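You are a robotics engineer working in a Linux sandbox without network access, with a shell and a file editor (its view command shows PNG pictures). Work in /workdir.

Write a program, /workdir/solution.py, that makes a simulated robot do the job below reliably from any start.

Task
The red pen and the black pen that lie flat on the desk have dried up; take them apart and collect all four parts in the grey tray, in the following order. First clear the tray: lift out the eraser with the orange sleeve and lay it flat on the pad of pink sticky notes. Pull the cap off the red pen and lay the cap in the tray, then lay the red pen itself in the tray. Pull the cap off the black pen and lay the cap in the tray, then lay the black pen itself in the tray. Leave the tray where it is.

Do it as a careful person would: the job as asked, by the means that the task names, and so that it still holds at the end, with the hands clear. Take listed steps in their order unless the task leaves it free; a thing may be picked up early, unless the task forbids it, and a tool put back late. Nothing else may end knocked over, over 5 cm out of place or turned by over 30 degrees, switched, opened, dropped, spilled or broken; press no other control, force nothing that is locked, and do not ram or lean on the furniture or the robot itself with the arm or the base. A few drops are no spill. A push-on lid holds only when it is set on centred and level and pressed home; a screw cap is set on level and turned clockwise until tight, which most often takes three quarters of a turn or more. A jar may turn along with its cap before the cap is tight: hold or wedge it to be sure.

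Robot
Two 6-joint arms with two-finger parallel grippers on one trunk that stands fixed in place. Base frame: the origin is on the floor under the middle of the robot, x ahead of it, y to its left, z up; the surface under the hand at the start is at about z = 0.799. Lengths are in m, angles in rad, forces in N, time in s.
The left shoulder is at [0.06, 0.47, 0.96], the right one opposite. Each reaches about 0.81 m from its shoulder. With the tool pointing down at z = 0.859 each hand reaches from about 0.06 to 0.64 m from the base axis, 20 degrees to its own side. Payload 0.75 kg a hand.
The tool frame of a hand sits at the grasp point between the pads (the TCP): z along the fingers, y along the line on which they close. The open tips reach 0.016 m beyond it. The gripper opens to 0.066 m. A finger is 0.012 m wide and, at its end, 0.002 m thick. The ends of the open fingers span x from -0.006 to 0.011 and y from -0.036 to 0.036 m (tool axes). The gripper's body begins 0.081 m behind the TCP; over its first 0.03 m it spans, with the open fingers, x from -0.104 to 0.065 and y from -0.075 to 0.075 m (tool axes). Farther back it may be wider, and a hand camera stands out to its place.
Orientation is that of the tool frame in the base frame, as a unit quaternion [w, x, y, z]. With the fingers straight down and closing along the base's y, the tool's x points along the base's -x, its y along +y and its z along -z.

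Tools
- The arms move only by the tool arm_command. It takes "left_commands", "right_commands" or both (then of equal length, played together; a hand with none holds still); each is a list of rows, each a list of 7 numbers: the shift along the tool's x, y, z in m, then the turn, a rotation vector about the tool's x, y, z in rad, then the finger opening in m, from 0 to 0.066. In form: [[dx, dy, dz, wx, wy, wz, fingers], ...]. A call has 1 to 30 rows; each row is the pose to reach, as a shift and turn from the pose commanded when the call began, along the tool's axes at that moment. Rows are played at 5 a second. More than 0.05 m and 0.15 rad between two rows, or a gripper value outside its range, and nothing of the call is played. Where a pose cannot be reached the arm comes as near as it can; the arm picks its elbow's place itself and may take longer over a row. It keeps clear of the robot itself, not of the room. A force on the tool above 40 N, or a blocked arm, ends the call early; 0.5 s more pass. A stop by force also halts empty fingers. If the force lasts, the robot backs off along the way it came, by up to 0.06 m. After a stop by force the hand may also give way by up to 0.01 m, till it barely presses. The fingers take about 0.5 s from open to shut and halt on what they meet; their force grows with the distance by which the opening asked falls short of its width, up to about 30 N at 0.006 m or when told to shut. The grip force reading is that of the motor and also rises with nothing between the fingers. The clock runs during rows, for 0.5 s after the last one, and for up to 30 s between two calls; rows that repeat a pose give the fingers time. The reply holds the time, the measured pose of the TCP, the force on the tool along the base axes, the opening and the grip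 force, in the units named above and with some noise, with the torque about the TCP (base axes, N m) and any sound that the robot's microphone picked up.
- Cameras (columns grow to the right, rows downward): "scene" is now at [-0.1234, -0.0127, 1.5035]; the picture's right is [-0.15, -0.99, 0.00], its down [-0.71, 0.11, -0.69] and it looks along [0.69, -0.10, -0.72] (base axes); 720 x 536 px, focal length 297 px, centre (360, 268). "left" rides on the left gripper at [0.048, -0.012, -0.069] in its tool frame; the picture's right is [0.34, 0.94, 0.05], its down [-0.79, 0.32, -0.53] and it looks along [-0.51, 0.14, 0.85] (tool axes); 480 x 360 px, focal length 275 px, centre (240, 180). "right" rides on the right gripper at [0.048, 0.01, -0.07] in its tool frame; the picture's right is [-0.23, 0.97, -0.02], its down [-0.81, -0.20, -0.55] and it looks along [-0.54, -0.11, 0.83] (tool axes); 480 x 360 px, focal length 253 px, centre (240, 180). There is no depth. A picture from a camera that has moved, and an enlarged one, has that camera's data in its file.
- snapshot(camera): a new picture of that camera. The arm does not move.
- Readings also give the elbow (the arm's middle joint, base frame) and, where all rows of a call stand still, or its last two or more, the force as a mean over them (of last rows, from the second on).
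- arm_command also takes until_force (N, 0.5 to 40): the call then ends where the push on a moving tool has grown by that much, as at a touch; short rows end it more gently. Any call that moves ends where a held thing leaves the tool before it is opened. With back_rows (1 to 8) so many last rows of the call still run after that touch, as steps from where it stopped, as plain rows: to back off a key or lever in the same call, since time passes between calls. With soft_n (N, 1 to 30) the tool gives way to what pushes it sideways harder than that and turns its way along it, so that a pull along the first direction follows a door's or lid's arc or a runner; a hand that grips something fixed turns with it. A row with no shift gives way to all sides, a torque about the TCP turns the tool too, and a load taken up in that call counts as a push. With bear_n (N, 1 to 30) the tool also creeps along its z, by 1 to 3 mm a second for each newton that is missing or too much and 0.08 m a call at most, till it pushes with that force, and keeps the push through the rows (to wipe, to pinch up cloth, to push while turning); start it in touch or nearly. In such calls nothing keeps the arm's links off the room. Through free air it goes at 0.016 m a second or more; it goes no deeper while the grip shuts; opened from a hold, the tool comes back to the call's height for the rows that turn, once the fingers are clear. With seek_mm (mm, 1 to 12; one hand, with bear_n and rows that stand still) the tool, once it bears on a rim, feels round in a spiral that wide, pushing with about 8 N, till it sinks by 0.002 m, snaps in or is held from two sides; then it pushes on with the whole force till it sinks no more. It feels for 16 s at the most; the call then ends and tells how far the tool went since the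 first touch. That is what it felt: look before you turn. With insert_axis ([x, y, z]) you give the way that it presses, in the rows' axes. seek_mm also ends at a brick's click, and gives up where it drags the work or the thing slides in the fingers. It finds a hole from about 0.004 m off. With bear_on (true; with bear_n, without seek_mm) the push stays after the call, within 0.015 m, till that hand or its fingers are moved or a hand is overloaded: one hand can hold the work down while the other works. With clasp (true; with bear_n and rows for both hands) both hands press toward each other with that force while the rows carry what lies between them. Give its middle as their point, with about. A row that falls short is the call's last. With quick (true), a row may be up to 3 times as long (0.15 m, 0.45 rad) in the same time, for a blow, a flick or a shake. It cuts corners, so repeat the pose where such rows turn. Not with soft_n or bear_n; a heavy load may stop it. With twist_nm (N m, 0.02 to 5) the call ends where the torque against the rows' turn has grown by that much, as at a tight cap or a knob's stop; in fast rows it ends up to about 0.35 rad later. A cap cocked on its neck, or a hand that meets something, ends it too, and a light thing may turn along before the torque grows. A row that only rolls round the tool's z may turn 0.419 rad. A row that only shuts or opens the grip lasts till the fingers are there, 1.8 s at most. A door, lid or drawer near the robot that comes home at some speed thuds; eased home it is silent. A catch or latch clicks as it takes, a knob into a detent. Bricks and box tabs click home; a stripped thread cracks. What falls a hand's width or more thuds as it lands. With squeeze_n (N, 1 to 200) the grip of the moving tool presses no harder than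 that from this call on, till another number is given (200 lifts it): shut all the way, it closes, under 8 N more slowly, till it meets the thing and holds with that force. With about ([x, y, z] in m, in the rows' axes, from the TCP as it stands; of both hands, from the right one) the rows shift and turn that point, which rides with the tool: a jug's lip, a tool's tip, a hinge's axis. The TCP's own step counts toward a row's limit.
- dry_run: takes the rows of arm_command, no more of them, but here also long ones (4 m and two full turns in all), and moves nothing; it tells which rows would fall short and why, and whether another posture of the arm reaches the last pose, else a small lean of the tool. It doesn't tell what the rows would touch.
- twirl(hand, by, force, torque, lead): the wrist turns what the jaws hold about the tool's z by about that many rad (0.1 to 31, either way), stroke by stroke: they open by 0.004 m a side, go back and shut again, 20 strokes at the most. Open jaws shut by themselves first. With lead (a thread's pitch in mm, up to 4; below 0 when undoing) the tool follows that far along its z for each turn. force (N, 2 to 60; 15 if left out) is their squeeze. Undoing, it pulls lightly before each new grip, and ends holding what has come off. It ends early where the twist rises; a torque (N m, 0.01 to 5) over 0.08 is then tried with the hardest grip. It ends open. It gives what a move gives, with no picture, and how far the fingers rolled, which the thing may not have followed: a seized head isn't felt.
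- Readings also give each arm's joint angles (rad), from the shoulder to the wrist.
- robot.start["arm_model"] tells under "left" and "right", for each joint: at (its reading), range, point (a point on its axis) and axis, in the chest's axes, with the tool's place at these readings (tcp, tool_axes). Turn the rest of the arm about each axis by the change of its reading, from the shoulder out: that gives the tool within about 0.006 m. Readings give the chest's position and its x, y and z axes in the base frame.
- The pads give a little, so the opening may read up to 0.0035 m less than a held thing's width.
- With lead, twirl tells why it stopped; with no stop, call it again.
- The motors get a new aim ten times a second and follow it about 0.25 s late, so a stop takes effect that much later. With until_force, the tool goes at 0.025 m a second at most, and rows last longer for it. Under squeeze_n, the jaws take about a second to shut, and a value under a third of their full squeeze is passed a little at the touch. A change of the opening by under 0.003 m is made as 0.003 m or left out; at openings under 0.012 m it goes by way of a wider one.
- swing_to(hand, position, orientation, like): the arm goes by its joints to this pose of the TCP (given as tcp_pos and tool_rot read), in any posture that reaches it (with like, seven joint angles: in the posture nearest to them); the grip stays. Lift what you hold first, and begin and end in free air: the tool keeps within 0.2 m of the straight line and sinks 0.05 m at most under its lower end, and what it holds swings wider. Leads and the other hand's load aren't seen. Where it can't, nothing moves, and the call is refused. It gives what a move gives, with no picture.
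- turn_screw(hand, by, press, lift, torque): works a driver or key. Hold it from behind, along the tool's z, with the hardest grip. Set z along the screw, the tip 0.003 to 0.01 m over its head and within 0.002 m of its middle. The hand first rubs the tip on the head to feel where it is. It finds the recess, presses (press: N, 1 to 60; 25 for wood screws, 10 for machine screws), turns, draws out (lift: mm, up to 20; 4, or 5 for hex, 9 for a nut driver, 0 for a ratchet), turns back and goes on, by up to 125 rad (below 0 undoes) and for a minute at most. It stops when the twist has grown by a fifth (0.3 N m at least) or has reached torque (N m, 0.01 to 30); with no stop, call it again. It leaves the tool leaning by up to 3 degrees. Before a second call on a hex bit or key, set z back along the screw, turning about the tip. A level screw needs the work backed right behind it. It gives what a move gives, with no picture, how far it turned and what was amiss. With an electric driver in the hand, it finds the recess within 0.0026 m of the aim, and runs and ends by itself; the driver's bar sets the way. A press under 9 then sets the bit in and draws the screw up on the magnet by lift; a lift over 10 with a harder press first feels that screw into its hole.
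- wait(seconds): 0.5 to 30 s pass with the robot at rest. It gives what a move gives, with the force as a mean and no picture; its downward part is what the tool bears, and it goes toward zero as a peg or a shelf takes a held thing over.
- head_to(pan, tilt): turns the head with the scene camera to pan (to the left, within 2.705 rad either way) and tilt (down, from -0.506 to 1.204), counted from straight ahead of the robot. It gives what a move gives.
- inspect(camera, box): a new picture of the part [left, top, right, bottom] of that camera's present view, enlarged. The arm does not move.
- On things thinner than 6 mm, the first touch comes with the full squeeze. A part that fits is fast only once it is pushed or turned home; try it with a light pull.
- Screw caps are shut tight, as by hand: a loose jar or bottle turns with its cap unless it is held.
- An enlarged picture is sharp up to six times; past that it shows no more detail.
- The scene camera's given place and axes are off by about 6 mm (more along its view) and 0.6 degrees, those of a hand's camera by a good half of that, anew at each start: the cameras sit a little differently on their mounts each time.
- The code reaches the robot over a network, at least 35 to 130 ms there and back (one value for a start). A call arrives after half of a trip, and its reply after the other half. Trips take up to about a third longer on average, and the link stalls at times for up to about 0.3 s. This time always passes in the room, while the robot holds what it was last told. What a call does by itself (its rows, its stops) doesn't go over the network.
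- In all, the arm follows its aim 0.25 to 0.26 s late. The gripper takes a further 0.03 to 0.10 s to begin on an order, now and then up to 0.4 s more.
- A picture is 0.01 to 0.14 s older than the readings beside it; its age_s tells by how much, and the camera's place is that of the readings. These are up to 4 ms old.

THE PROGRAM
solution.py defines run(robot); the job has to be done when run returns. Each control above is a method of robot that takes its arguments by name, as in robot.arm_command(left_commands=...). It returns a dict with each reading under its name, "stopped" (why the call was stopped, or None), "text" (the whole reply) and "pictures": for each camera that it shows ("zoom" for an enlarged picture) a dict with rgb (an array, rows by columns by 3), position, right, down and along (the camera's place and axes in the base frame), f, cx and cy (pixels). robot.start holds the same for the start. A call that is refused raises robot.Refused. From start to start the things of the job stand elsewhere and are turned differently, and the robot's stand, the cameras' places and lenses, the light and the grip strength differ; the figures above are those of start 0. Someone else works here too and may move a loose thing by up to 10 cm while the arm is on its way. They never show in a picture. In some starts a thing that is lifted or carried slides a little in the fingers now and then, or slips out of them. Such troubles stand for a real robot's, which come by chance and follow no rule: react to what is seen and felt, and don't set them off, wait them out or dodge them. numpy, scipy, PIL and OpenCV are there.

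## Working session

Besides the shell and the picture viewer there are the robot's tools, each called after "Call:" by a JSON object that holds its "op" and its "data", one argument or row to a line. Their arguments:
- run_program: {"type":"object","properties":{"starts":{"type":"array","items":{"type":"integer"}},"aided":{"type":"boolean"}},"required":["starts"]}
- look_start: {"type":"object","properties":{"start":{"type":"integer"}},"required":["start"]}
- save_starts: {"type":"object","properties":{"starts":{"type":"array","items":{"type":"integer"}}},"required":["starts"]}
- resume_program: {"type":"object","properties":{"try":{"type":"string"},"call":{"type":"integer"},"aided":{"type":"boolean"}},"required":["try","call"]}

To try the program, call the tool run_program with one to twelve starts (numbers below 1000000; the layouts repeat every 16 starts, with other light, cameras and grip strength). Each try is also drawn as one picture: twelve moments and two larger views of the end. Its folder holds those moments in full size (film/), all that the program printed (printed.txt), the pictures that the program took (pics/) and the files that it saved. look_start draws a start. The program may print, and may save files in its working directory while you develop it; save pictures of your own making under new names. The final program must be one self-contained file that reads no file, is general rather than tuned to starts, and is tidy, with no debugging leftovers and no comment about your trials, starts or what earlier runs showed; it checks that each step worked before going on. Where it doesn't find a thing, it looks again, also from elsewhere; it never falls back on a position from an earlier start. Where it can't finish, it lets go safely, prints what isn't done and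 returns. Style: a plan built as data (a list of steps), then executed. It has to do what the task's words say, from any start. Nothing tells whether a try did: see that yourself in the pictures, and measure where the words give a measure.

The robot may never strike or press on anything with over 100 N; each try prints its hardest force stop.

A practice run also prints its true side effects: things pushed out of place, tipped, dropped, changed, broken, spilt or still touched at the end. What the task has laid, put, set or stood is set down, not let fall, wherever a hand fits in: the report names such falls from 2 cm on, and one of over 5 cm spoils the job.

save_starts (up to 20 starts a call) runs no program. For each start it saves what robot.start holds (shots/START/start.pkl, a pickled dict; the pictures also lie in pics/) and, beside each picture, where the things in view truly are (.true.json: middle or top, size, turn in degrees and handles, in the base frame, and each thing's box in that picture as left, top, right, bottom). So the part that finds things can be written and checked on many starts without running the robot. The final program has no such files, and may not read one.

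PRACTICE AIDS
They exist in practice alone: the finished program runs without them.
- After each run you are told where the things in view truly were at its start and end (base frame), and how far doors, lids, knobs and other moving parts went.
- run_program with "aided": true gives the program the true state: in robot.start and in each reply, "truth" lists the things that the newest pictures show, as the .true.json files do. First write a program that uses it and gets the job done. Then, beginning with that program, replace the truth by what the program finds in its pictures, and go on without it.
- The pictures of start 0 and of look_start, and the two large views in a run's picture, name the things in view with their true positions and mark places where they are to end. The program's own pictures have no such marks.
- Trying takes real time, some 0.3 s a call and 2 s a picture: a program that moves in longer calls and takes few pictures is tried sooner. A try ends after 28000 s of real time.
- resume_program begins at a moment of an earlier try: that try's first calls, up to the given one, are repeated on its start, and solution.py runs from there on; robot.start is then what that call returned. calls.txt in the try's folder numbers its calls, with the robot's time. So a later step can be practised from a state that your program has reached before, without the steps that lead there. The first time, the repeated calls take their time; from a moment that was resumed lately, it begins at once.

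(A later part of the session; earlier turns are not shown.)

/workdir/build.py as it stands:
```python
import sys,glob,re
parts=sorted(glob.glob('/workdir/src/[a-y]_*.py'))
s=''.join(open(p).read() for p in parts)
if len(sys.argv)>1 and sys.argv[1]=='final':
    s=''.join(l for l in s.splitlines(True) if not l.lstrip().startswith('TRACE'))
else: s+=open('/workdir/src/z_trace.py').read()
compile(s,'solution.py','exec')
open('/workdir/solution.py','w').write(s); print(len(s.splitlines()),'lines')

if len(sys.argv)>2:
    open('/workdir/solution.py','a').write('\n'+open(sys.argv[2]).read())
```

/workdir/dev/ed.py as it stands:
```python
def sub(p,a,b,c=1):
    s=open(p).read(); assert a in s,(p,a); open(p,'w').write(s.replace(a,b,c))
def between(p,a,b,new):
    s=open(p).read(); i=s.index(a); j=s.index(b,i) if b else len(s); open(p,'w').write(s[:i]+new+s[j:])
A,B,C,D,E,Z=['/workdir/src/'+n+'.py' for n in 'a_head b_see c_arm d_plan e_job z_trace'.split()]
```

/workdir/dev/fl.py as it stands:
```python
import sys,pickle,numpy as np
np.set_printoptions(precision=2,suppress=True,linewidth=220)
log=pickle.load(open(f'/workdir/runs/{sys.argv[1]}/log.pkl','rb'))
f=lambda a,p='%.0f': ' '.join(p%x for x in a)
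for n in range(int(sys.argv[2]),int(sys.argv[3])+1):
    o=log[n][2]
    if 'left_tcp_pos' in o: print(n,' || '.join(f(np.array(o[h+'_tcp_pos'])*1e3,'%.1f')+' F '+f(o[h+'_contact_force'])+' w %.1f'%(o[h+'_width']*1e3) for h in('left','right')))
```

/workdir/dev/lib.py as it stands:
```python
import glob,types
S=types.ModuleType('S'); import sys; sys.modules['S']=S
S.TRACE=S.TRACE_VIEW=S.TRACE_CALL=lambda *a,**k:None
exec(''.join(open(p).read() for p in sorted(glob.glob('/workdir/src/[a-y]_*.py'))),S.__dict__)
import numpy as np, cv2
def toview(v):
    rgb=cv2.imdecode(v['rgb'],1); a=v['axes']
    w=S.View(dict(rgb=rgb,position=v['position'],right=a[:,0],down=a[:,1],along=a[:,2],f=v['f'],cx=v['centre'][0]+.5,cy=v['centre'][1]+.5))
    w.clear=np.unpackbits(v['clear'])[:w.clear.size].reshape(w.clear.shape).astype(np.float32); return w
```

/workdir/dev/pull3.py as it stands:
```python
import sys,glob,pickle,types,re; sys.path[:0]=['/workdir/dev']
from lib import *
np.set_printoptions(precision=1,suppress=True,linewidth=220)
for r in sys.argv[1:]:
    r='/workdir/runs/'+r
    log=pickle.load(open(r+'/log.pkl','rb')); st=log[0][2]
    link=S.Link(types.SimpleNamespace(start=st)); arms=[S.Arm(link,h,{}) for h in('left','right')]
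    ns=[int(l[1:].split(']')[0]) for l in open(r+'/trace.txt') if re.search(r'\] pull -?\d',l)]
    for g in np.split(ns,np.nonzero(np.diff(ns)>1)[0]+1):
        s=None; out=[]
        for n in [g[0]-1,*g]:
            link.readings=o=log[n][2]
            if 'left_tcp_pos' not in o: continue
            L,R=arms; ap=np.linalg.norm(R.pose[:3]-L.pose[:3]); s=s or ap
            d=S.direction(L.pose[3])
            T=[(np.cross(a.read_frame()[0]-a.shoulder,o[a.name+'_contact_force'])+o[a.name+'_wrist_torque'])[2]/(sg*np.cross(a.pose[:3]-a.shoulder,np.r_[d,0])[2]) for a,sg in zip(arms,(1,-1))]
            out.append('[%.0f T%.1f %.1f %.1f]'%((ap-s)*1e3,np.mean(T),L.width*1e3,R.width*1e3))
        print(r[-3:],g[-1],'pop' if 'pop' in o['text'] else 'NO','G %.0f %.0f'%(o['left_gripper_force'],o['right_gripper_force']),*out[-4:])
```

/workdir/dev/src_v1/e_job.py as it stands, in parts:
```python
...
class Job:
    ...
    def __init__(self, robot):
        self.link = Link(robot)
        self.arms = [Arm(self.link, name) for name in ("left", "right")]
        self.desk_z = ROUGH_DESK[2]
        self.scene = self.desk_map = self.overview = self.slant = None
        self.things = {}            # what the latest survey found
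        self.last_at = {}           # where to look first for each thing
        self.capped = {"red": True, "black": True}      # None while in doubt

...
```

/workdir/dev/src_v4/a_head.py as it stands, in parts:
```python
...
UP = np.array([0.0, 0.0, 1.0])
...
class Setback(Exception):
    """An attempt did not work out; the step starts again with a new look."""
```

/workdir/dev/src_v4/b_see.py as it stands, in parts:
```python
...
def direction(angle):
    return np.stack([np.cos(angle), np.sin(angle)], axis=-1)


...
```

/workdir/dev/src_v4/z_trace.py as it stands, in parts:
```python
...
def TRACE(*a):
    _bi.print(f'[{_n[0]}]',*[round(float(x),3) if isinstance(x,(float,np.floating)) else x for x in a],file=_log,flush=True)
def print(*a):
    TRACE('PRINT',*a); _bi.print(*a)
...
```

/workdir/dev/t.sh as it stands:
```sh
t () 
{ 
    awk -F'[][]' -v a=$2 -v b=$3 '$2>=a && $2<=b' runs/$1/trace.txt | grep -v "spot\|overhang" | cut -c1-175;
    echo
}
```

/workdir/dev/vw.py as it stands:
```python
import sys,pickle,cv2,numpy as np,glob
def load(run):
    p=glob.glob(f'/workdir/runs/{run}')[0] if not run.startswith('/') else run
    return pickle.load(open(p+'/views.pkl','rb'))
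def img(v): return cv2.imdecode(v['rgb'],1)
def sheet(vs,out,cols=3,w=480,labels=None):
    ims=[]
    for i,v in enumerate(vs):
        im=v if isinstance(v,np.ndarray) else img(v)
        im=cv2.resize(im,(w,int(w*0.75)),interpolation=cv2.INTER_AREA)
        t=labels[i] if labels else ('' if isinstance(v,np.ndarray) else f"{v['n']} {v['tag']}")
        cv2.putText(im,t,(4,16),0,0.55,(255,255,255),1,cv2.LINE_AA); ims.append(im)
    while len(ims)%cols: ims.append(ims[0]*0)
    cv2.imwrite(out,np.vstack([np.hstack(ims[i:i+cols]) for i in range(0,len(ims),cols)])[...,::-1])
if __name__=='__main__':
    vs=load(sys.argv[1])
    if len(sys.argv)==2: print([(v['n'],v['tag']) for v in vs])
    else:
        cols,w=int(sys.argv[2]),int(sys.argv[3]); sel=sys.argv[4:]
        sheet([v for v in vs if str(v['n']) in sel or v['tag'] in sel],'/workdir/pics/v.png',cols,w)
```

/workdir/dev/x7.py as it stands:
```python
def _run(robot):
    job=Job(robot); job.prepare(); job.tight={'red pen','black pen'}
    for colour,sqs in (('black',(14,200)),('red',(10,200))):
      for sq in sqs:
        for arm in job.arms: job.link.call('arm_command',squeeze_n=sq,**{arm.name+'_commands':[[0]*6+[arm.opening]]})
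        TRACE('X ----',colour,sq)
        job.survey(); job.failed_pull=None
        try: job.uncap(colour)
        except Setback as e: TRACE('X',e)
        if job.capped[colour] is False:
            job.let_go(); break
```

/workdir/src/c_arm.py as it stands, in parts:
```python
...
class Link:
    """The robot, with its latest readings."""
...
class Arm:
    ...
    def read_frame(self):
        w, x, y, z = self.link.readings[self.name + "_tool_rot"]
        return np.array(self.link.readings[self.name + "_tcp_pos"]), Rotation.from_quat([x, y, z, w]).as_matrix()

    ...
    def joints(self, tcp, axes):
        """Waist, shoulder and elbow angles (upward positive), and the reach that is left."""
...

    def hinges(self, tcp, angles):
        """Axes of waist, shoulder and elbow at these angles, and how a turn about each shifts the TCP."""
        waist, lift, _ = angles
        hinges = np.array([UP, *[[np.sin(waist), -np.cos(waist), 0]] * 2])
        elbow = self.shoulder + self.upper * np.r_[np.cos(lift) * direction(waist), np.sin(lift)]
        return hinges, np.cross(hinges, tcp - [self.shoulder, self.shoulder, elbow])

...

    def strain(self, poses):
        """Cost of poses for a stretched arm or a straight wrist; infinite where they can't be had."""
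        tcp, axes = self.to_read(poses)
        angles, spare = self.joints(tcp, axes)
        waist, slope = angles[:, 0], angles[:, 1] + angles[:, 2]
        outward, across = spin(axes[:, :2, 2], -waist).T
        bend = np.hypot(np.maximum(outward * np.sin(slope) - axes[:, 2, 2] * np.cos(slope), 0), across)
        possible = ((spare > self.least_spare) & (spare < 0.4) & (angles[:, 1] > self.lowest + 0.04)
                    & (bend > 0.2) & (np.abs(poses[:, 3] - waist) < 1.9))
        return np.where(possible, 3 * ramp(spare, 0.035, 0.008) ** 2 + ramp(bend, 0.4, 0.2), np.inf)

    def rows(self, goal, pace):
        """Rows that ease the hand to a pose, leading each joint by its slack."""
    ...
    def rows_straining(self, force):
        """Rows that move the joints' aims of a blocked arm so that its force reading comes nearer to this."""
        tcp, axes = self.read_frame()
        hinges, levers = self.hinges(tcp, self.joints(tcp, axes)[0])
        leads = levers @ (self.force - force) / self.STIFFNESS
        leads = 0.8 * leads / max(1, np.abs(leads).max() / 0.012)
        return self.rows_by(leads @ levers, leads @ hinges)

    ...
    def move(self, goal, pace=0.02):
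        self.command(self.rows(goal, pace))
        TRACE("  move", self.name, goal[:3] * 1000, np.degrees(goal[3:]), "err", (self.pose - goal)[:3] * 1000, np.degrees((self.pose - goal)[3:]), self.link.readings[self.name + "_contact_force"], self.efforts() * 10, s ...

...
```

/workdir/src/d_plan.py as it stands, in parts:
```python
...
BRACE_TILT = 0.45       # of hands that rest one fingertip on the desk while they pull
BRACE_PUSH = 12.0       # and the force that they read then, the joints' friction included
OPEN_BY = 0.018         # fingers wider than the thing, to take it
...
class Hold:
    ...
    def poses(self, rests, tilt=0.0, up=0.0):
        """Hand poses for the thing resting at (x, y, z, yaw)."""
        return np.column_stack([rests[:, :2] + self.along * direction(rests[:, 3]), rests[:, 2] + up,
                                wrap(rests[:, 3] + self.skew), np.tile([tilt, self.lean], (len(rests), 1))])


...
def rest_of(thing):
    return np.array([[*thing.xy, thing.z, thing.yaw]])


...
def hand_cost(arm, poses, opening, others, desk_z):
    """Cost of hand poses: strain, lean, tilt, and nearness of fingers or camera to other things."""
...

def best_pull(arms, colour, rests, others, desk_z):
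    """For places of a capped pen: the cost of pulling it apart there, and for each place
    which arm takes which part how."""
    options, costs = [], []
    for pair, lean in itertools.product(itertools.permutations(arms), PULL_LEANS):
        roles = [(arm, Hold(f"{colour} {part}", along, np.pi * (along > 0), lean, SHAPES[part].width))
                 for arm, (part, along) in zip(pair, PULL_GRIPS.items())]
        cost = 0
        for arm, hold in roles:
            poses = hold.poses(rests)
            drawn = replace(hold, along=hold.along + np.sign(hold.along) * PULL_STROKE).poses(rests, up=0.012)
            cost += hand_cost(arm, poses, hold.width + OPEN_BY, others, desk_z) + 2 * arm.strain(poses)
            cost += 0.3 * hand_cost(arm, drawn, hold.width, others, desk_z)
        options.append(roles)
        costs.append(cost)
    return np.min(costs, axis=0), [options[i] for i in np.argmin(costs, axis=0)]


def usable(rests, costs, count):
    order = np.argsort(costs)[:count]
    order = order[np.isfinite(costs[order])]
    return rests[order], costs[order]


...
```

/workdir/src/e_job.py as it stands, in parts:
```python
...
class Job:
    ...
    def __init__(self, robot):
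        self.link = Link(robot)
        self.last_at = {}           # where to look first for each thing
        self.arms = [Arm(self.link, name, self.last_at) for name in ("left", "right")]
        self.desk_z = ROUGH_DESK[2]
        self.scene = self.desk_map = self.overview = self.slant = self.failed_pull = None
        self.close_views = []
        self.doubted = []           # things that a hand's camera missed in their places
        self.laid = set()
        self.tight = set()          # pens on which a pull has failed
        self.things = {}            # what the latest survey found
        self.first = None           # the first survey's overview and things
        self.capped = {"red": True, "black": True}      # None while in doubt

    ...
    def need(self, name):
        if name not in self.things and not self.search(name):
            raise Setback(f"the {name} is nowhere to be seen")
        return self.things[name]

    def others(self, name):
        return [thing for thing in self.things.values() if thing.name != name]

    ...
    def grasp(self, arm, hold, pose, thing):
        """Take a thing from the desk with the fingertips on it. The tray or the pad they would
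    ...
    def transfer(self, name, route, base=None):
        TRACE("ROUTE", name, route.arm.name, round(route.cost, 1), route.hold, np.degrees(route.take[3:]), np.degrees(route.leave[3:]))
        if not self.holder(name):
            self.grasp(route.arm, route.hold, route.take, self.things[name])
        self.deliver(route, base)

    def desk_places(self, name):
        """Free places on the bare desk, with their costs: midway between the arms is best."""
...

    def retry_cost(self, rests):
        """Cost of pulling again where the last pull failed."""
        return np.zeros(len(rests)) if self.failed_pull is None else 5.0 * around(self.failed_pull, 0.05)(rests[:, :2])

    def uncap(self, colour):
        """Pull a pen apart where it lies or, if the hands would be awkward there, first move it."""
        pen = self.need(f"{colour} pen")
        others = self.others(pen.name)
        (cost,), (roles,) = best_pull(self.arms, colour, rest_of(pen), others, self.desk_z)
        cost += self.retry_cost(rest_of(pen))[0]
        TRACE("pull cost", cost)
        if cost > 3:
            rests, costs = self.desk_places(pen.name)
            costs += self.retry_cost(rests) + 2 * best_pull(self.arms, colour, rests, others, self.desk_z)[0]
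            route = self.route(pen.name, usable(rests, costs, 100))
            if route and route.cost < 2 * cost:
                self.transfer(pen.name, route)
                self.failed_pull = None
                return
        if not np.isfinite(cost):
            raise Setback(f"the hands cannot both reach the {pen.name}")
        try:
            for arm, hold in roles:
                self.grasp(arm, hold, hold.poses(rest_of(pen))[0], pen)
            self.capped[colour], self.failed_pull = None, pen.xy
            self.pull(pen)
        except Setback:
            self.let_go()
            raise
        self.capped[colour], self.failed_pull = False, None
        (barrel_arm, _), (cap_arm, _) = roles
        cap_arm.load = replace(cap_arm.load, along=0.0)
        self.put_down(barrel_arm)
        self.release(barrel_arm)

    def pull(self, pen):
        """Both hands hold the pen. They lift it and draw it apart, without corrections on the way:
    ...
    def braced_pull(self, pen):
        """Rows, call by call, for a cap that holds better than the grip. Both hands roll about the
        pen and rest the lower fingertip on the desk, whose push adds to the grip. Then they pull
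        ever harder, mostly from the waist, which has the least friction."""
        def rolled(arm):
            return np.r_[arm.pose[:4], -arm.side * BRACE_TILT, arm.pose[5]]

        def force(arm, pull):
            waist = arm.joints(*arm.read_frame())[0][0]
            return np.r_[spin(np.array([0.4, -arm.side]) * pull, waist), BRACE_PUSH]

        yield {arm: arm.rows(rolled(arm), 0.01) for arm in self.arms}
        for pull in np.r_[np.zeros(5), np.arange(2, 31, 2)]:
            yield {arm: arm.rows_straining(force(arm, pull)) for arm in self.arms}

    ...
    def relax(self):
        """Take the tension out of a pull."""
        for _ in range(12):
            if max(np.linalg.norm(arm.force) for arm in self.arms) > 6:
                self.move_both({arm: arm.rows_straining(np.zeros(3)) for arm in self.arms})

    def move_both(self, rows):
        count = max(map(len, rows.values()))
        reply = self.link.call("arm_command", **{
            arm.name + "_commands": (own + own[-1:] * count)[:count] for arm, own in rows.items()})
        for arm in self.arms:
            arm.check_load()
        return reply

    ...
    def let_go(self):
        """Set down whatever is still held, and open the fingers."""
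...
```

```bash
cd /workdir && PYTHONPATH=dev python3 - <<'EOF'
from ed import *
sub(C,'''        hinges, levers = self.hinges(tcp, self.joints(tcp, axes)[0])
        leads = levers @ (self.force - force) / self.STIFFNESS
        leads = 0.8 * leads / max(1, np.abs(leads).max() / 0.012)
''','''        hinges, levers = self.hinges(tcp, self.joints(tcp, axes)[0])
        leads = self.torques(force - self.force) / self.STIFFNESS
        leads = 0.7 * leads / max(1, np.abs(leads).max() / 0.015)
''')
between(C,'    def hinges(self','    def strain(self','''    def hinges(self, point, angles):
        """Axes of waist, shoulder and elbow at these angles, and how a turn about each shifts a point."""
        waist, lift, _ = angles
        hinges = np.array([UP, *[[np.sin(waist), -np.cos(waist), 0]] * 2])
        elbow = self.shoulder + self.upper * np.r_[np.cos(lift) * direction(waist), np.sin(lift)]
        return hinges, np.cross(hinges, point - [self.shoulder, self.shoulder, elbow])

    def torques(self, force):
        """The torques of waist, shoulder and elbow that a force reading stands for."""
        tcp, axes = self.read_frame()
        return -self.hinges(tcp - self.hand * axes[:, 2], self.joints(tcp, axes)[0])[1] @ force

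    def efforts(self):
        """How hard shoulder and elbow strain upward: at 1 and -1 they begin to move."""
        return 2 * (self.torques(self.force)[1:] - self.FRICTION[0]) / np.ptp(self.FRICTION, axis=0) - 1

''')
sub(E,'''            if max(np.linalg.norm(arm.force) for arm in self.arms) > 6:
                self.move_both({arm: arm.rows_straining(np.zeros(3)) for arm in self.arms})
''','''            taut = [arm for arm in self.arms if np.abs(arm.torques(arm.force)).max() > 3]
            if taut:
                self.move_both({arm: arm.rows_straining(np.zeros(3)) for arm in taut})
''')
sub(E,'np.array([0.4, -arm.side])','np.array([0.3, -arm.side])')
sub(E,'np.r_[np.zeros(5), np.arange(2, 31, 2)]','np.arange(-8, 37, 2).clip(0, 32)')
sub(D,'BRACE_PUSH = 12.0','BRACE_PUSH = 14.0')
EOF
python3 - <<'EOF'
import sys,types,pickle,importlib.util,numpy as np,glob
def load(d):
    s=''.join(open(p).read() for p in sorted(glob.glob(d+'/[a-y]_*.py'))); s=''.join(l for l in s.splitlines(True) if not l.lstrip().startswith('TRACE'))
    m=types.ModuleType('m'+str(len(d))); sys.modules[m.__name__]=m; exec(s,m.__dict__); return m
A,B=load('/workdir/dev/src_v4'),load('/workdir/src')
log=pickle.load(open('/workdir/runs/032_start115/log.pkl','rb'))
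for n in (40,140,200):
    r=[]
    for M in (A,B):
        link=M.Link(types.SimpleNamespace(start=log[0][2])); a=M.Arm(link,'left',{}); 
        while 'left_tcp_pos' not in log[n][2]: n+=1
        link.readings=log[n][2]; r.append((a.efforts(),np.array(a.rows(a.pose+[0.03,0.02,0.04,0.2,0,0.1],0.01))))
    print(r[0][0],r[1][0],np.abs(r[0][1]-r[1][1]).max())
EOF
sed -i "s/(('black',(14,200)),('red',(10,200)))/(('black',(16,200)),('red',(13,200)))/" dev/x7.py; python3 build.py exp dev/x7.py
```

```text
[-0.95722378 -1.67411873] [-0.95722378 -1.67411873] 2.7755575615628914e-17
[-2.04676852 -1.17012016] [-2.04676852 -1.17012016] 3.469446951953614e-18
[-1.07106575 -1.31370014] [-1.07106575 -1.31370014] 3.469446951953614e-17
1501 lines
```

Call:
{"op": "run_program", "data": {
  "starts": [115],
  "aided": true
}}

```text
start 115: the program ran to its end; ended at 282 s after 247 calls; force stops 1, the hardest at 40 N; side effects: the hand isn't clear of pen red/cap; picture: runs/033_start115/film.png
truly, at the start (base frame, m): eraser middle [0.586, 0.0, 0.811], turned -11.0 degrees; pink sticky notes middle [0.489, 0.169, 0.807], turned -178.0 degrees; red pen middle [0.446, -0.062, 0.807], turned 2.0 degrees; grey stamp tray middle [0.586, 0.0, 0.812], turned -11.0 degrees; grey stamp tray top [0.586, 0.0, 0.805], turned -11.0 degrees; black pen middle [0.377, -0.047, 0.807], turned -11.0 degrees; black pen cap middle [0.367, -0.098, 0.808], turned -11.0 degrees; red pen cap middle [0.449, -0.113, 0.808], turned 2.0 degrees; stamped sheet middle [0.578, -0.315, 0.802], its own corners [[0.483, -0.206, 0.804], [0.473, -0.419, 0.802], [0.677, -0.427, 0.805], [0.683, -0.212, 0.802]], 100% lying open; blank white sheet middle [0.567, 0.358, 0.802], its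 own corners [[0.489, 0.46, 0.804], [0.498, 0.25, 0.805], [0.645, 0.256, 0.802], [0.636, 0.466, 0.802]], 100% lying open
truly, at the end (base frame, m): eraser middle [0.586, 0.0, 0.811], turned -11.0 degrees; pink sticky notes middle [0.489, 0.169, 0.807], turned -178.0 degrees; red pen middle [0.482, -0.031, 0.805], turned 5.0 degrees; grey stamp tray middle [0.586, 0.0, 0.812], turned -11.0 degrees; grey stamp tray top [0.586, 0.0, 0.805], turned -11.0 degrees; black pen middle [0.415, -0.023, 0.805], turned -9.0 degrees; red pen cap middle [0.468, -0.136, 0.807], turned -1.0 degrees; black pen cap middle [0.384, -0.127, 0.807], turned -15.0 degrees; stamped sheet middle [0.578, -0.315, 0.802], its own corners [[0.483, -0.206, 0.804], [0.473, -0.419, 0.802], [0.677, -0.427, 0.805], [0.683, -0.212, 0.802]], 100% lying open; blank white sheet middle [0.567, 0.358, 0.802], its own corners [[0.489, 0.46, 0.804], [0.498, 0.25, 0.805], [0.645, 0.256, 0.802], [0.636, 0.466, 0.802]], 100% lying open; violet ink pad lid middle [0.475, -0.528, 0.813], turned to -0.0 degrees (shut 0.0, open 178.0); violet ink pad middle [0.475, -0.529, 0.806], turned -55.0 degrees
truly, parts that move: violet ink pad lid turns from 0 (shut) to 178 (open) degrees: -0 at the start, -0 to -0 on the way, -0 at the end; red ink pad lid turns from 0 (shut) to 178 (open) degrees: -0 at the start, -0 to -0 on the way, -0 at the end
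```

```bash
cd /workdir && python3 dev/pull3.py 033_start115; grep "\] X\|NOTE" runs/033_start115/trace.txt | sed 's/array//g; s/  */ /g' | cut -c1-200; n=$(grep -m1 "heard: pop" runs/033_start115/trace.txt | tr -d '[' | cut -d']' -f1); python3 dev/fl.py 033_start115 $((n-16)) $((n+10))
```

```text
115 78 NO G 13 14 [2 T36.2 6.6 12.6] [3 T40.9 6.6 12.6] [4 T46.7 6.6 12.6] [5 T46.0 6.6 12.6]
115 150 pop G 22 22 [-2 T22.4 6.6 11.9] [-2 T33.1 6.6 11.9] [-2 T35.5 6.6 11.9] [27 T20.6 6.6 11.5]
115 228 pop G 16 12 [-2 T30.1 7.0 12.3] [-2 T21.3 7.0 12.3] [-2 T20.9 7.0 12.3] [25 T8.6 8.0 12.3]
[20] X ---- black 16
[79] NOTE arm_command stopped in row 3 (left hand): the force on the tool passed its limit at 40 N (the readings are from after the stop); the commanded pose is now the measured one []
[88] X the cap did not come off
[90] X ---- black 200
[150] NOTE arm_command None ['heard: pop']
[170] X ---- red 13
[228] NOTE arm_command None ['heard: pop']
134 397.6 -10.6 824.2 F -4 3 8 w 6.6 || 382.3 -93.3 821.9 F -1 -2 9 w 11.9
135 397.6 -10.4 823.4 F -8 6 9 w 6.6 || 382.5 -93.3 821.8 F 4 2 11 w 11.9
136 397.8 -10.4 823.3 F -2 3 14 w 6.6 || 382.7 -93.4 821.7 F -4 -3 14 w 11.9
137 397.9 -10.3 823.2 F -7 4 15 w 6.6 || 382.7 -93.4 821.7 F 2 3 15 w 11.9
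138 397.9 -10.4 823.3 F 5 -6 13 w 6.6 || 382.7 -93.4 821.7 F -2 1 14 w 11.9
139 397.9 -10.3 823.3 F -16 10 14 w 6.6 || 382.7 -93.4 821.8 F -6 -1 12 w 11.9
140 398.1 -10.1 823.4 F 19 -20 14 w 6.6 || 382.8 -93.4 821.7 F 4 5 14 w 11.9
141 398.2 -10.1 823.4 F 12 -16 14 w 6.6 || 382.9 -93.4 821.6 F -2 5 14 w 11.9
142 398.2 -10.0 823.5 F -7 -4 12 w 6.6 || 382.9 -93.5 821.6 F -8 5 14 w 11.9
143 398.3 -10.0 823.4 F -12 -3 15 w 6.6 || 383.1 -93.5 821.6 F -3 11 14 w 11.9
144 398.3 -10.0 823.4 F -22 4 13 w 6.6 || 383.1 -93.6 821.6 F -4 10 14 w 11.9
145 398.6 -9.9 823.4 F 8 -24 13 w 6.6 || 383.2 -93.5 821.6 F 6 18 12 w 11.5
146 398.9 -10.0 823.4 F -15 -8 13 w 6.6 || 383.6 -93.8 821.6 F -11 13 13 w 11.5
147 399.2 -9.9 823.4 F 8 -29 14 w 6.6 || 384.3 -93.9 821.7 F -3 18 13 w 11.9
148 399.2 -9.9 823.4 F -7 -21 14 w 6.6 || 384.4 -94.0 821.7 F -10 18 13 w 11.9
149 399.2 -9.9 823.4 F -18 -12 14 w 6.6 || 384.5 -94.1 821.7 F -5 23 13 w 11.9
150 416.2 6.6 823.4 F -25 5 18 w 6.6 || 393.6 -105.9 821.3 F -6 9 18 w 11.5
151 418.7 8.6 823.4 F 4 -12 14 w 6.6 || 394.3 -106.5 821.4 F 4 11 15 w 11.5
152 418.9 8.7 823.5 F 12 -17 11 w 6.6 || 394.7 -106.7 821.6 F 4 8 11 w 11.5
153 419.5 9.3 823.3 F -14 3 9 w 6.6 || 394.7 -107.0 821.9 F -2 3 9 w 11.5
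154 420.2 9.3 823.4 F -2 -3 6 w 6.6 || 395.0 -107.3 822.0 F 0 4 5 w 11.5
155 421.5 10.1 823.4 F -3 -2 2 w 6.6 || 395.1 -107.3 822.1 F -1 3 5 w 11.5
156 422.8 16.7 836.3 F 18 -14 -6 w 6.6 || 393.1 -108.4 833.3 F 12 8 -8 w 11.9
157 422.9 16.8 836.2 F 16 -14 -7 w 6.6 || 389.0 -121.3 835.6 F 12 10 -8 w 11.9
158 422.7 16.4 835.2 F 4 -1 6 w 6.6 || 389.0 -121.5 835.6 F 11 11 -7 w 11.9
159 422.4 16.6 831.0 F 5 -3 5 w 6.6 || 389.0 -121.5 835.6 F 11 9 -8 w 11.9
160 422.3 16.8 827.2 F 6 -4 5 w 6.6 || 389.0 -121.5 835.6 F 12 11 -8 w 11.9
```

```bash
cd /workdir && PYTHONPATH=dev python3 - <<'EOF'
from ed import *
sub(D,'def best_pull(arms, colour, rests, others, desk_z):','def best_pull(arms, colour, braced, rests, others, desk_z):')
sub(D,'''    which arm takes which part how."""''','''    which arm takes which part how. A braced pull wants the pen square between the shoulders,
    and room ahead, where the hands go when the cap gives."""''')
sub(D,'''        cost = 0
        for arm, hold in roles:''','''        cost = braced * (40 * np.cos(rests[:, 3]) ** 2 + 300 * rests[:, 1] ** 2 + 20 * rests[:, 0])
        for arm, hold in roles:''')
sub(D,'''        options.append(roles)''','''            if braced:
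                ahead = hold.poses(rests + [0.03, 0, 0, 0], -arm.side * BRACE_TILT)
                cost += hand_cost(arm, ahead, hold.width, others, desk_z)
        options.append(roles)''')
between(E,'    def retry_cost(self','        (barrel_arm, _), (cap_arm','''    def uncap(self, colour):
        """Pull a pen apart where it lies or, if the hands would be awkward there, first move it."""
        def pulls(rests):
            return best_pull(self.arms, colour, pen.name in self.tight, rests, self.others(pen.name), self.desk_z)

        pen = self.need(f"{colour} pen")
        (cost,), (roles,) = pulls(rest_of(pen))
        TRACE("pull cost", cost)
        if cost > 3:
            rests, costs = self.desk_places(pen.name)
            route = self.route(pen.name, usable(rests, costs + 2 * pulls(rests)[0], 100))
            if route and route.cost < 2 * cost:
                self.transfer(pen.name, route)
                return
        if not np.isfinite(cost):
            raise Setback(f"the hands cannot both reach the {pen.name}")
        try:
            for arm, hold in roles:
                self.grasp(arm, hold, hold.poses(rest_of(pen))[0], pen)
            self.capped[colour] = None
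            self.pull(pen)
        except Setback:
            self.let_go()
            raise
        self.capped[colour] = False
''')
sub(E,' = self.slant = self.failed_pull = None',' = self.slant = None')
sub(E,'np.arange(-8, 37, 2).clip(0, 32)','np.arange(-8, 35, 2).clip(0, 30)')
EOF
python3 build.py; grep -n "eraser\|STEP\|PRINT" runs/028_start64/trace.txt | cut -c1-200 | head -40
```

```text
1500 lines
13:[16]    spot eraser (array([635.8, -83.4]), -3, 0.99, 0.99)
14:[16]    spot eraser (array([636.4, -83.3]), -3, 1.07, 1.0)
22:[20]    spot eraser (array([636.3, -83.1]), -2, 1.06, 1.0)
25:[21] overhang eraser 192.166 [208.3  18.6]
26:[21] STEP ('lay', 'eraser', 'pad') 0 t 22.6 []
27:[21] ROUTE eraser right 2.3 Hold(name='eraser', along=-0.003, skew=0.13962634015954636, lean=0.7330382858376184, width=0.023404390202141693) [ 5.6  0.  42. ] [56.1  0.  42. ]
31:[24] still there? eraser 1.0 1.0 [ 0. -1.]
34:[27] still there? eraser 0.581 0.94 [0.  0.5]
43:[36] grasped Hold(name='eraser', along=-0.003, skew=0.13962634015954636, lean=0.7330382858376184, width=0.023404390202141693) 0.022 33.0 0.394 [ 2.8 -1.   3.3]
56:[48] set down eraser 0.773 [507.   81.2 806.6] 48.087
63:[57]    spot eraser (array([494.5,  63.9]), -106, 1.07, 0.59)
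64:[57]    spot eraser (array([494.5,  63.9]), -106, 1.07, 0.59)
67:[58] overhang eraser 9.448 [-7.7 19.9]
68:[58] STEP ('lay', 'eraser', 'pad') 1 t 71.3 []
69:[58] ROUTE eraser left 2.0 Hold(name='eraser', along=0.006, skew=0.0, lean=0.5585053606381855, width=0.02363909021883713) [-105.9    6.    32. ] [-102.2    0.    32. ]
73:[61] still there? eraser 0.54 0.945 [ 4. -2.]
76:[64] still there? eraser 0.6 0.985 [0.  0.5]
91:[79] grasped Hold(name='eraser', along=0.006, skew=0.0, lean=0.5585053606381855, width=0.02363909021883713) 0.022 32.6 -3.417 [ 1.  -1.4  5. ]
106:[93] set down eraser 2.743 [507.1  81.2 806.6] -102.186
113:[102]    spot eraser (array([512.9, 100.6]), 75, 1.06, 0.52)
114:[102]    spot eraser (array([512.9, 100.6]), 75, 1.06, 0.52)
115:[102]    spot eraser (array([504.4, 101.9]), 77, 1.01, 0.52)
116:[102]    spot eraser (array([512.9, 100.6]), 75, 1.06, 0.52)
117:[102]    spot eraser (array([ 467.9, -196.9]), 41, 0.86, 0.17)
120:[103] overhang eraser 3.644 [-14.3 -13.1]
121:[103] STEP ('uncap', 'red') 0 t 118.2 []
154:[135]    spot eraser (array([513.3, 100.8]), 75, 1.06, 0.52)
157:[137] overhang eraser 4.164 [14.7 13.1]
158:[137] STEP ('uncap', 'red') 1 t 155.9 []
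209:[188]    spot eraser (array([513.3, 100.8]), 75, 1.06, 0.52)
212:[190] overhang eraser 4.544 [14.9 13. ]
213:[190] STEP ('lay', 'red cap', 'tray') 0 t 218.8 []
231:[207]    spot eraser (array([513.2, 100.8]), 75, 1.06, 0.52)
235:[209] overhang eraser 4.32 [-14.8 -13.1]
238:[209] STEP ('lay', 'red barrel', 'tray') 0 t 240.1 []
244:[212] PRINT Trying to lay the red barrel in the tray: the red barrel does not show where it was
248:[216]    spot eraser (array([513.1, 100.8]), 75, 1.06, 0.52)
253:[218] overhang eraser 3.914 [14.6 13.2]
256:[219] STEP ('lay', 'red barrel', 'tray') 1 t 254.7 []
289:[251]    spot eraser (array([513.3, 100.8]), 75, 1.06, 0.52)
```

```bash
cd /workdir && python3 dev/vw.py '028_start64' 4 400 20 37 49 57 64 80 94 102; source dev/t.sh; t 028_start64 36 52
```

```text
[36] grasped Hold(name='eraser', along=-0.003, skew=0.13962634015954636, lean=0.7330382858376184, width=0.023404390202141693) 0.022 33.0 0.394 [ 2.8 -1.   3.3]
[38]   move right [636.  -84.  839.3] [ 5.7  0.3 42.2] err [2.5 3.3 7.3] [0.6 0.4 0.9] [4.6, 5.6, -9.0] [12.9 10.3] 0.022
[39]   move right [482.7  45.8 839.3] [56.1  0.  42. ] err [-1.4 -4.3  2.7] [-0.5 -0.7 -0.5] [-5.9, -8.7, -5.4] [ 3.8 13.5] 0.022
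[40] align 0.82 [ 0.1 -0.5 -0.3] [ 2.2 -1.2  1.3] 2
[40] still there? pad 0.808 0.789 [0. 1.]
[41]   move right [499.4  70.7 847.1] [56.1  0.  42. ] err [-1.4 -0.  -2.5] [ 0.1 -0.1 -0.2] [-16.6, -20.5, 0.7] [-7.7 10.1] 0.022
[42]   move right [505.   79.  834.1] [56.1  0.  42. ] err [ 0.6  1.3 -2.4] [ 0.3 -0.1 -0.1] [-18.6, -22.2, 1.5] [-8.3  8.9] 0.022
[43]   move right [505.6  80.3 827.7] [56.4 -0.1 41.9] err [-0.5  0.1  0.9] [-0.1  0.2  0.1] [3.8, 4.0, 3.6] [-7.9 -8.9] 0.022
[44]   move right [505.   80.4 824.6] [56.3  0.2 42. ] err [ 0.2  0.1 -0.7] [-0.1 -0.   0.2] [3.5, 2.8, 5.2] [-10.6 -10.9] 0.022
[45]   move right [505.3  80.5 819.9] [56.2  0.2 42.1] err [-0.6 -0.3  1.2] [ 0.1  0.  -0.2] [-0.4, -0.1, 5.1] [-10.9  -8.6] 0.022
[46]   move right [504.6  80.2 817.1] [56.3  0.2 42. ] err [-1.1 -1.6 -5.6] [ 0.2  0.  -0.7] [-15.8, -19.6, 4.2] [-10.9   4.8] 0.022
[47]   move right [503.5  78.6 809.1] [56.4  0.2 41.2] err [0.7 0.5 3. ] [-0.1 -0.1  0.2] [-3.9, -4.9, 4.3] [-10.   -4.5] 0.022
[48]   move right [504.1  79.2 809.1] [56.3  0.2 41.4] err [0.2 0.4 0.8] [-0.1 -0.   0.1] [-13.2, -14.6, 4.7] [-11.3   1.5] 0.022
[48] set down eraser 0.773 [507.   81.2 806.6] 48.087
[51]   move right [503.8  80.  839.3] [56.3  0.3 41.6] err [ 0.6  1.9 -6.7] [ 0.4  0.  -0.3] [6.0, 6.0, -7.8] [10.9  7.5] 0.029
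[52]   move right [503.8  80.  839.3] [56.3  0.3 41.6] err [-0.2 -0.6  0.9] [-0.  -0.  -0.1] [21.0, 24.1, -7.0] [13. -3.] 0.029
```

View /workdir/pics/v.png

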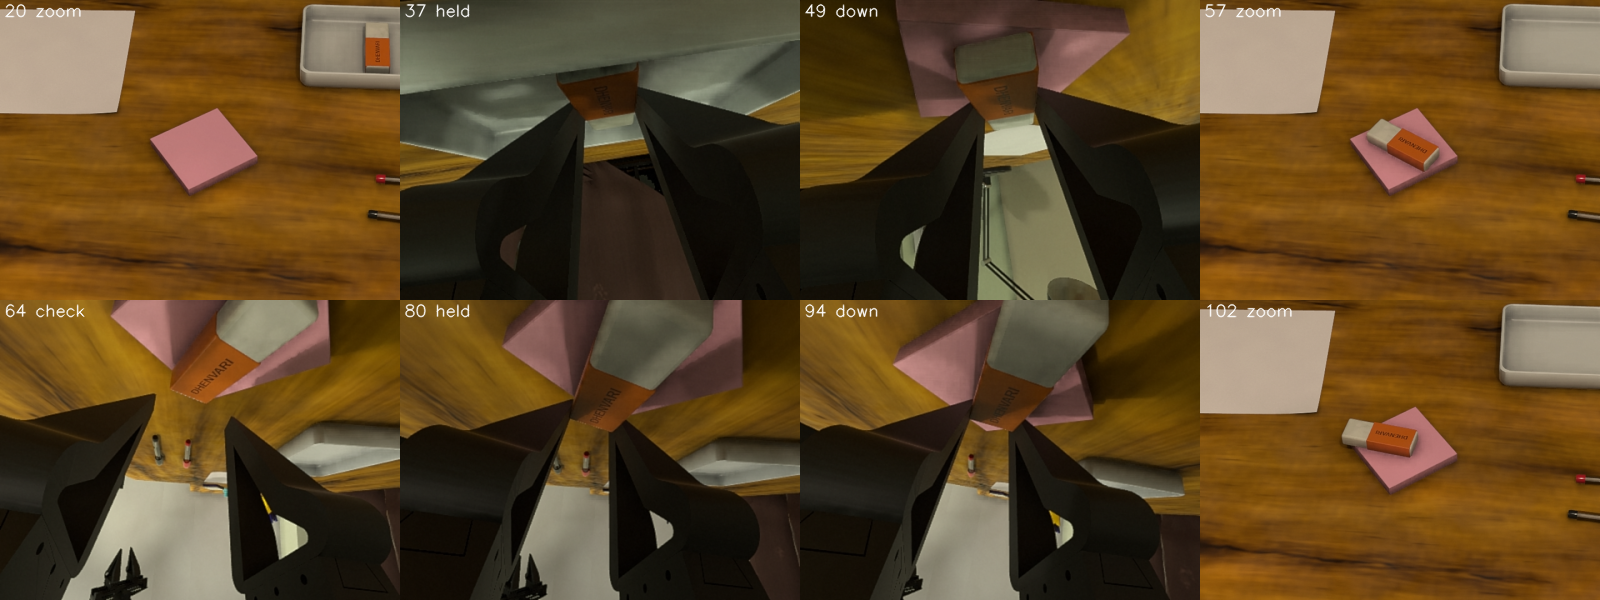

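```bash
cd /workdir && cat dev/lib.py dev/cm.py dev/chk.py dev/tsee.py
```

```text
import glob,types
S=types.ModuleType('S'); import sys; sys.modules['S']=S
S.TRACE=S.TRACE_VIEW=S.TRACE_CALL=lambda *a,**k:None
exec(''.join(open(p).read() for p in sorted(glob.glob('/workdir/src/[a-y]_*.py'))),S.__dict__)
import numpy as np, cv2
def toview(v):
    rgb=cv2.imdecode(v['rgb'],1); a=v['axes']
    w=S.View(dict(rgb=rgb,position=v['position'],right=a[:,0],down=a[:,1],along=a[:,2],f=v['f'],cx=v['centre'][0]+.5,cy=v['centre'][1]+.5))
    w.clear=np.unpackbits(v['clear'])[:w.clear.size].reshape(w.clear.shape).astype(np.float32); return w
import sys; sys.path[:0]=['/workdir/dev']; args=sys.argv[1:]; sys.argv=['x']
from lib import *; from vw import *
from ink import parts
ims=[]
for a in args[1:]:
    run,n=a.split(':'); n=int(n)
    v=[v for v in load(run) if v['n']==n][-1]; w=toview(v); r,g,b,db=parts(w); print(run,n,db,w.rgb.shape,np.median(w.rgb[w.wood>0],axis=0))
    ims+=[np.clip(w.rgb*220/np.percentile(w.rgb,99),0,255).astype(np.uint8)]+[cv2.applyColorMap((np.clip(x,0,1)*255).astype(np.uint8),cv2.COLORMAP_JET)[...,::-1].copy() for x in (g,b)]+[np.repeat((w.colours[args[0]]*255).astype(np.uint8)[...,None],3,2)]
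sheet(ims,'/workdir/pics/v.png',4,480)
import sys; sys.path[:0]=['/workdir/dev']
from lib import *; from vw import *
ims=[];lab=[]
for a in sys.argv[1:]:
    run,ns=a.split(':')
    for n in ns.split(','):
        c=[v for v in load(run) if v['n']==int(n)]; v=([v for v in c if v['tag']=='check'] or c)[0]; w=toview(v)
        im=np.clip(w.rgb*220/np.percentile(w.rgb,99),0,255).astype(np.uint8)
        if 'thing' in v:
            th=S.Thing(**v['thing'])
            for p in w.project(S.at_height(th.axis(15),th.z+th.shape.height/2)): cv2.circle(im,tuple(p.clip(-999,999).astype(int)),2,(0,255,255),-1)
        ims.append(im); lab.append(f'{run[-7:]} {n}')
sheet(ims,'/workdir/pics/v.png',4,400,lab)
import pickle,sys,time,json
sys.path.insert(0,'.')
from tr import truth
exec(open('src/a_head.py').read()+open('src/b_see.py').read())
np.set_printoptions(precision=1, suppress=True, linewidth=200)
TRACE=print
def mat(q): return Rotation.from_quat([q[1],q[2],q[3],q[0]]).as_matrix()
N={'tray':'grey stamp tray','pad':'pink sticky notes','eraser':'eraser','red pen':'red pen','black pen':'black pen','red cap':'red pen cap','black cap':'black pen cap'}
ok=lambda xy:(xy[:,0]>0.27)&(xy[:,0]<0.8)&(abs(xy[:,1])<0.45)
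for s in (1,2,4,6,8,15):
    Lg=pickle.load(open(f'runs/004_start{s}/log.pkl','rb'))
    Z=[o for n,k,o in Lg if n=='inspect']
    T=truth(s); z=T['red pen']['foot_top_z'][0]
    v=View(Z[int(sys.argv[1])]['pictures']['zoom']); out=[];t=time.time()
    for n,m in N.items():
        th=find(v,n,z+(0.004 if n=='eraser' else 0),ok)
        xy=th.xy-(0.005*direction(th.yaw) if 'pen' in n else 0)
        out.append(f"{n} {(xy-T[m]['centre'][:2])*1000} {np.degrees(wrap(th.yaw-np.radians(T[m]['yaw']),np.pi/2)):.1f} s{th.scale:.2f} q{th.score:.2f}")
    print(s,' | '.join(out),'%.1fs'%(time.time()-t))
```

```bash
cd /workdir && python3 dev/cm.py orange 028_start64:57 028_start64:102; for r in runs/02[078]_*; do echo -n "${r#runs/} "; grep "overhang eraser" -B8 $r/trace.txt | grep "spot eraser" | sed -n 2p | sed 's/.*),//' | tr '\n' ' '; grep "overhang eraser" $r/trace.txt | sed -n 2p; done
```

```text
028_start64 57 0.2492919161513045 (536, 720, 3) [117.  72.  14.]
028_start64 102 0.2499436607231965 (536, 720, 3) [116.  72.  14.]
020_start32  -3, 1.04, 1.0) [55] overhang eraser -9.389 [-3.4  1.2]
020_start36  -5, 0.98, 1.0) [59] overhang eraser -14.941 [ 0.6 -1.1]
020_start38  3, 1.04, 1.0) [58] overhang eraser -12.929 [-1.7 -1.4]
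020_start41  3, 0.94, 1.0) [53] overhang eraser -17.008 [-2.6  2.3]
020_start46  24, 0.94, 1.0) [36] overhang eraser 126.401 [-145.1  -80.4]
020_start50  -18, 1.0, 1.0) [60] overhang eraser -9.163 [ 4.4 -3.5]
020_start55  -19, 1.04, 1.0) [64] overhang eraser -9.02 [4.1 0.3]
020_start56  -7, 1.04, 1.0) [55] overhang eraser -9.569 [-1.1  2.3]
027_start21  8, 0.92, 1.0) [58] overhang eraser 4.803 [16.7 -9.7]
027_start27  17, 1.0, 1.0) [58] overhang eraser -13.555 [ 1.  -0.3]
027_start40  -7, 1.02, 1.0) [62] overhang eraser -9.989 [ 0.7 -3. ]
027_start48  -2, 1.03, 1.0) [58] overhang eraser 2.032 [  9.2 -15.6]
027_start49  19, 0.93, 1.0) [58] overhang eraser -3.564 [17.3  8.2]
027_start64  -3, 1.08, 1.0) [33] overhang eraser 194.513 [  20.  -210.4]
027_start73  4, 0.96, 1.0) [56] overhang eraser -4.412 [  8.7 -10.7]
027_start76  -2, 0.98, 1.0) [60] overhang eraser -13.435 [-0.6  2. ]
027_start94  24, 0.95, 1.0) [57] overhang eraser -11.493 [-4.2 -6.1]
027_start95  -9, 1.06, 1.0) [59] overhang eraser -2.939 [-2.1  2.8]
027_start97  19, 0.91, 1.0) [65] overhang eraser -6.421 [-5.  13.8]
027_start99  -10, 1.03, 1.0) [60] overhang eraser -15.299 [ 1.2 -1.1]
028_start110  22, 0.96, 1.0) [64] overhang eraser -14.324 [1.5 2.6]
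028_start115  38, 1.06, 0.99) [64] overhang eraser -12.592 [ 2.9 -1.2]
028_start116  -100, 0.99, 0.53) [67] overhang eraser 2.5 [-12.2  16. ]
028_start118  8, 1.05, 1.0) [50] overhang eraser 194.815 [ -29.2 -208.3]
028_start119  12, 1.04, 1.0) [67] overhang eraser -11.725 [-1.2  1.8]
028_start122  -106, 1.12, 0.65) [59] overhang eraser 1.452 [ 10.5 -17.5]
028_start125  33, 0.91, 1.0) [61] overhang eraser -16.089 [2.8 0.5]
028_start64  -106, 1.07, 0.59) [58] overhang eraser 9.448 [-7.7 19.9]
028_start94  21, 0.95, 1.0) [66] overhang eraser -10.311 [-0.7 -5. ]
028_start99  47, 1.04, 0.97) [70] overhang eraser -14.04 [-2.7  0.7]
```

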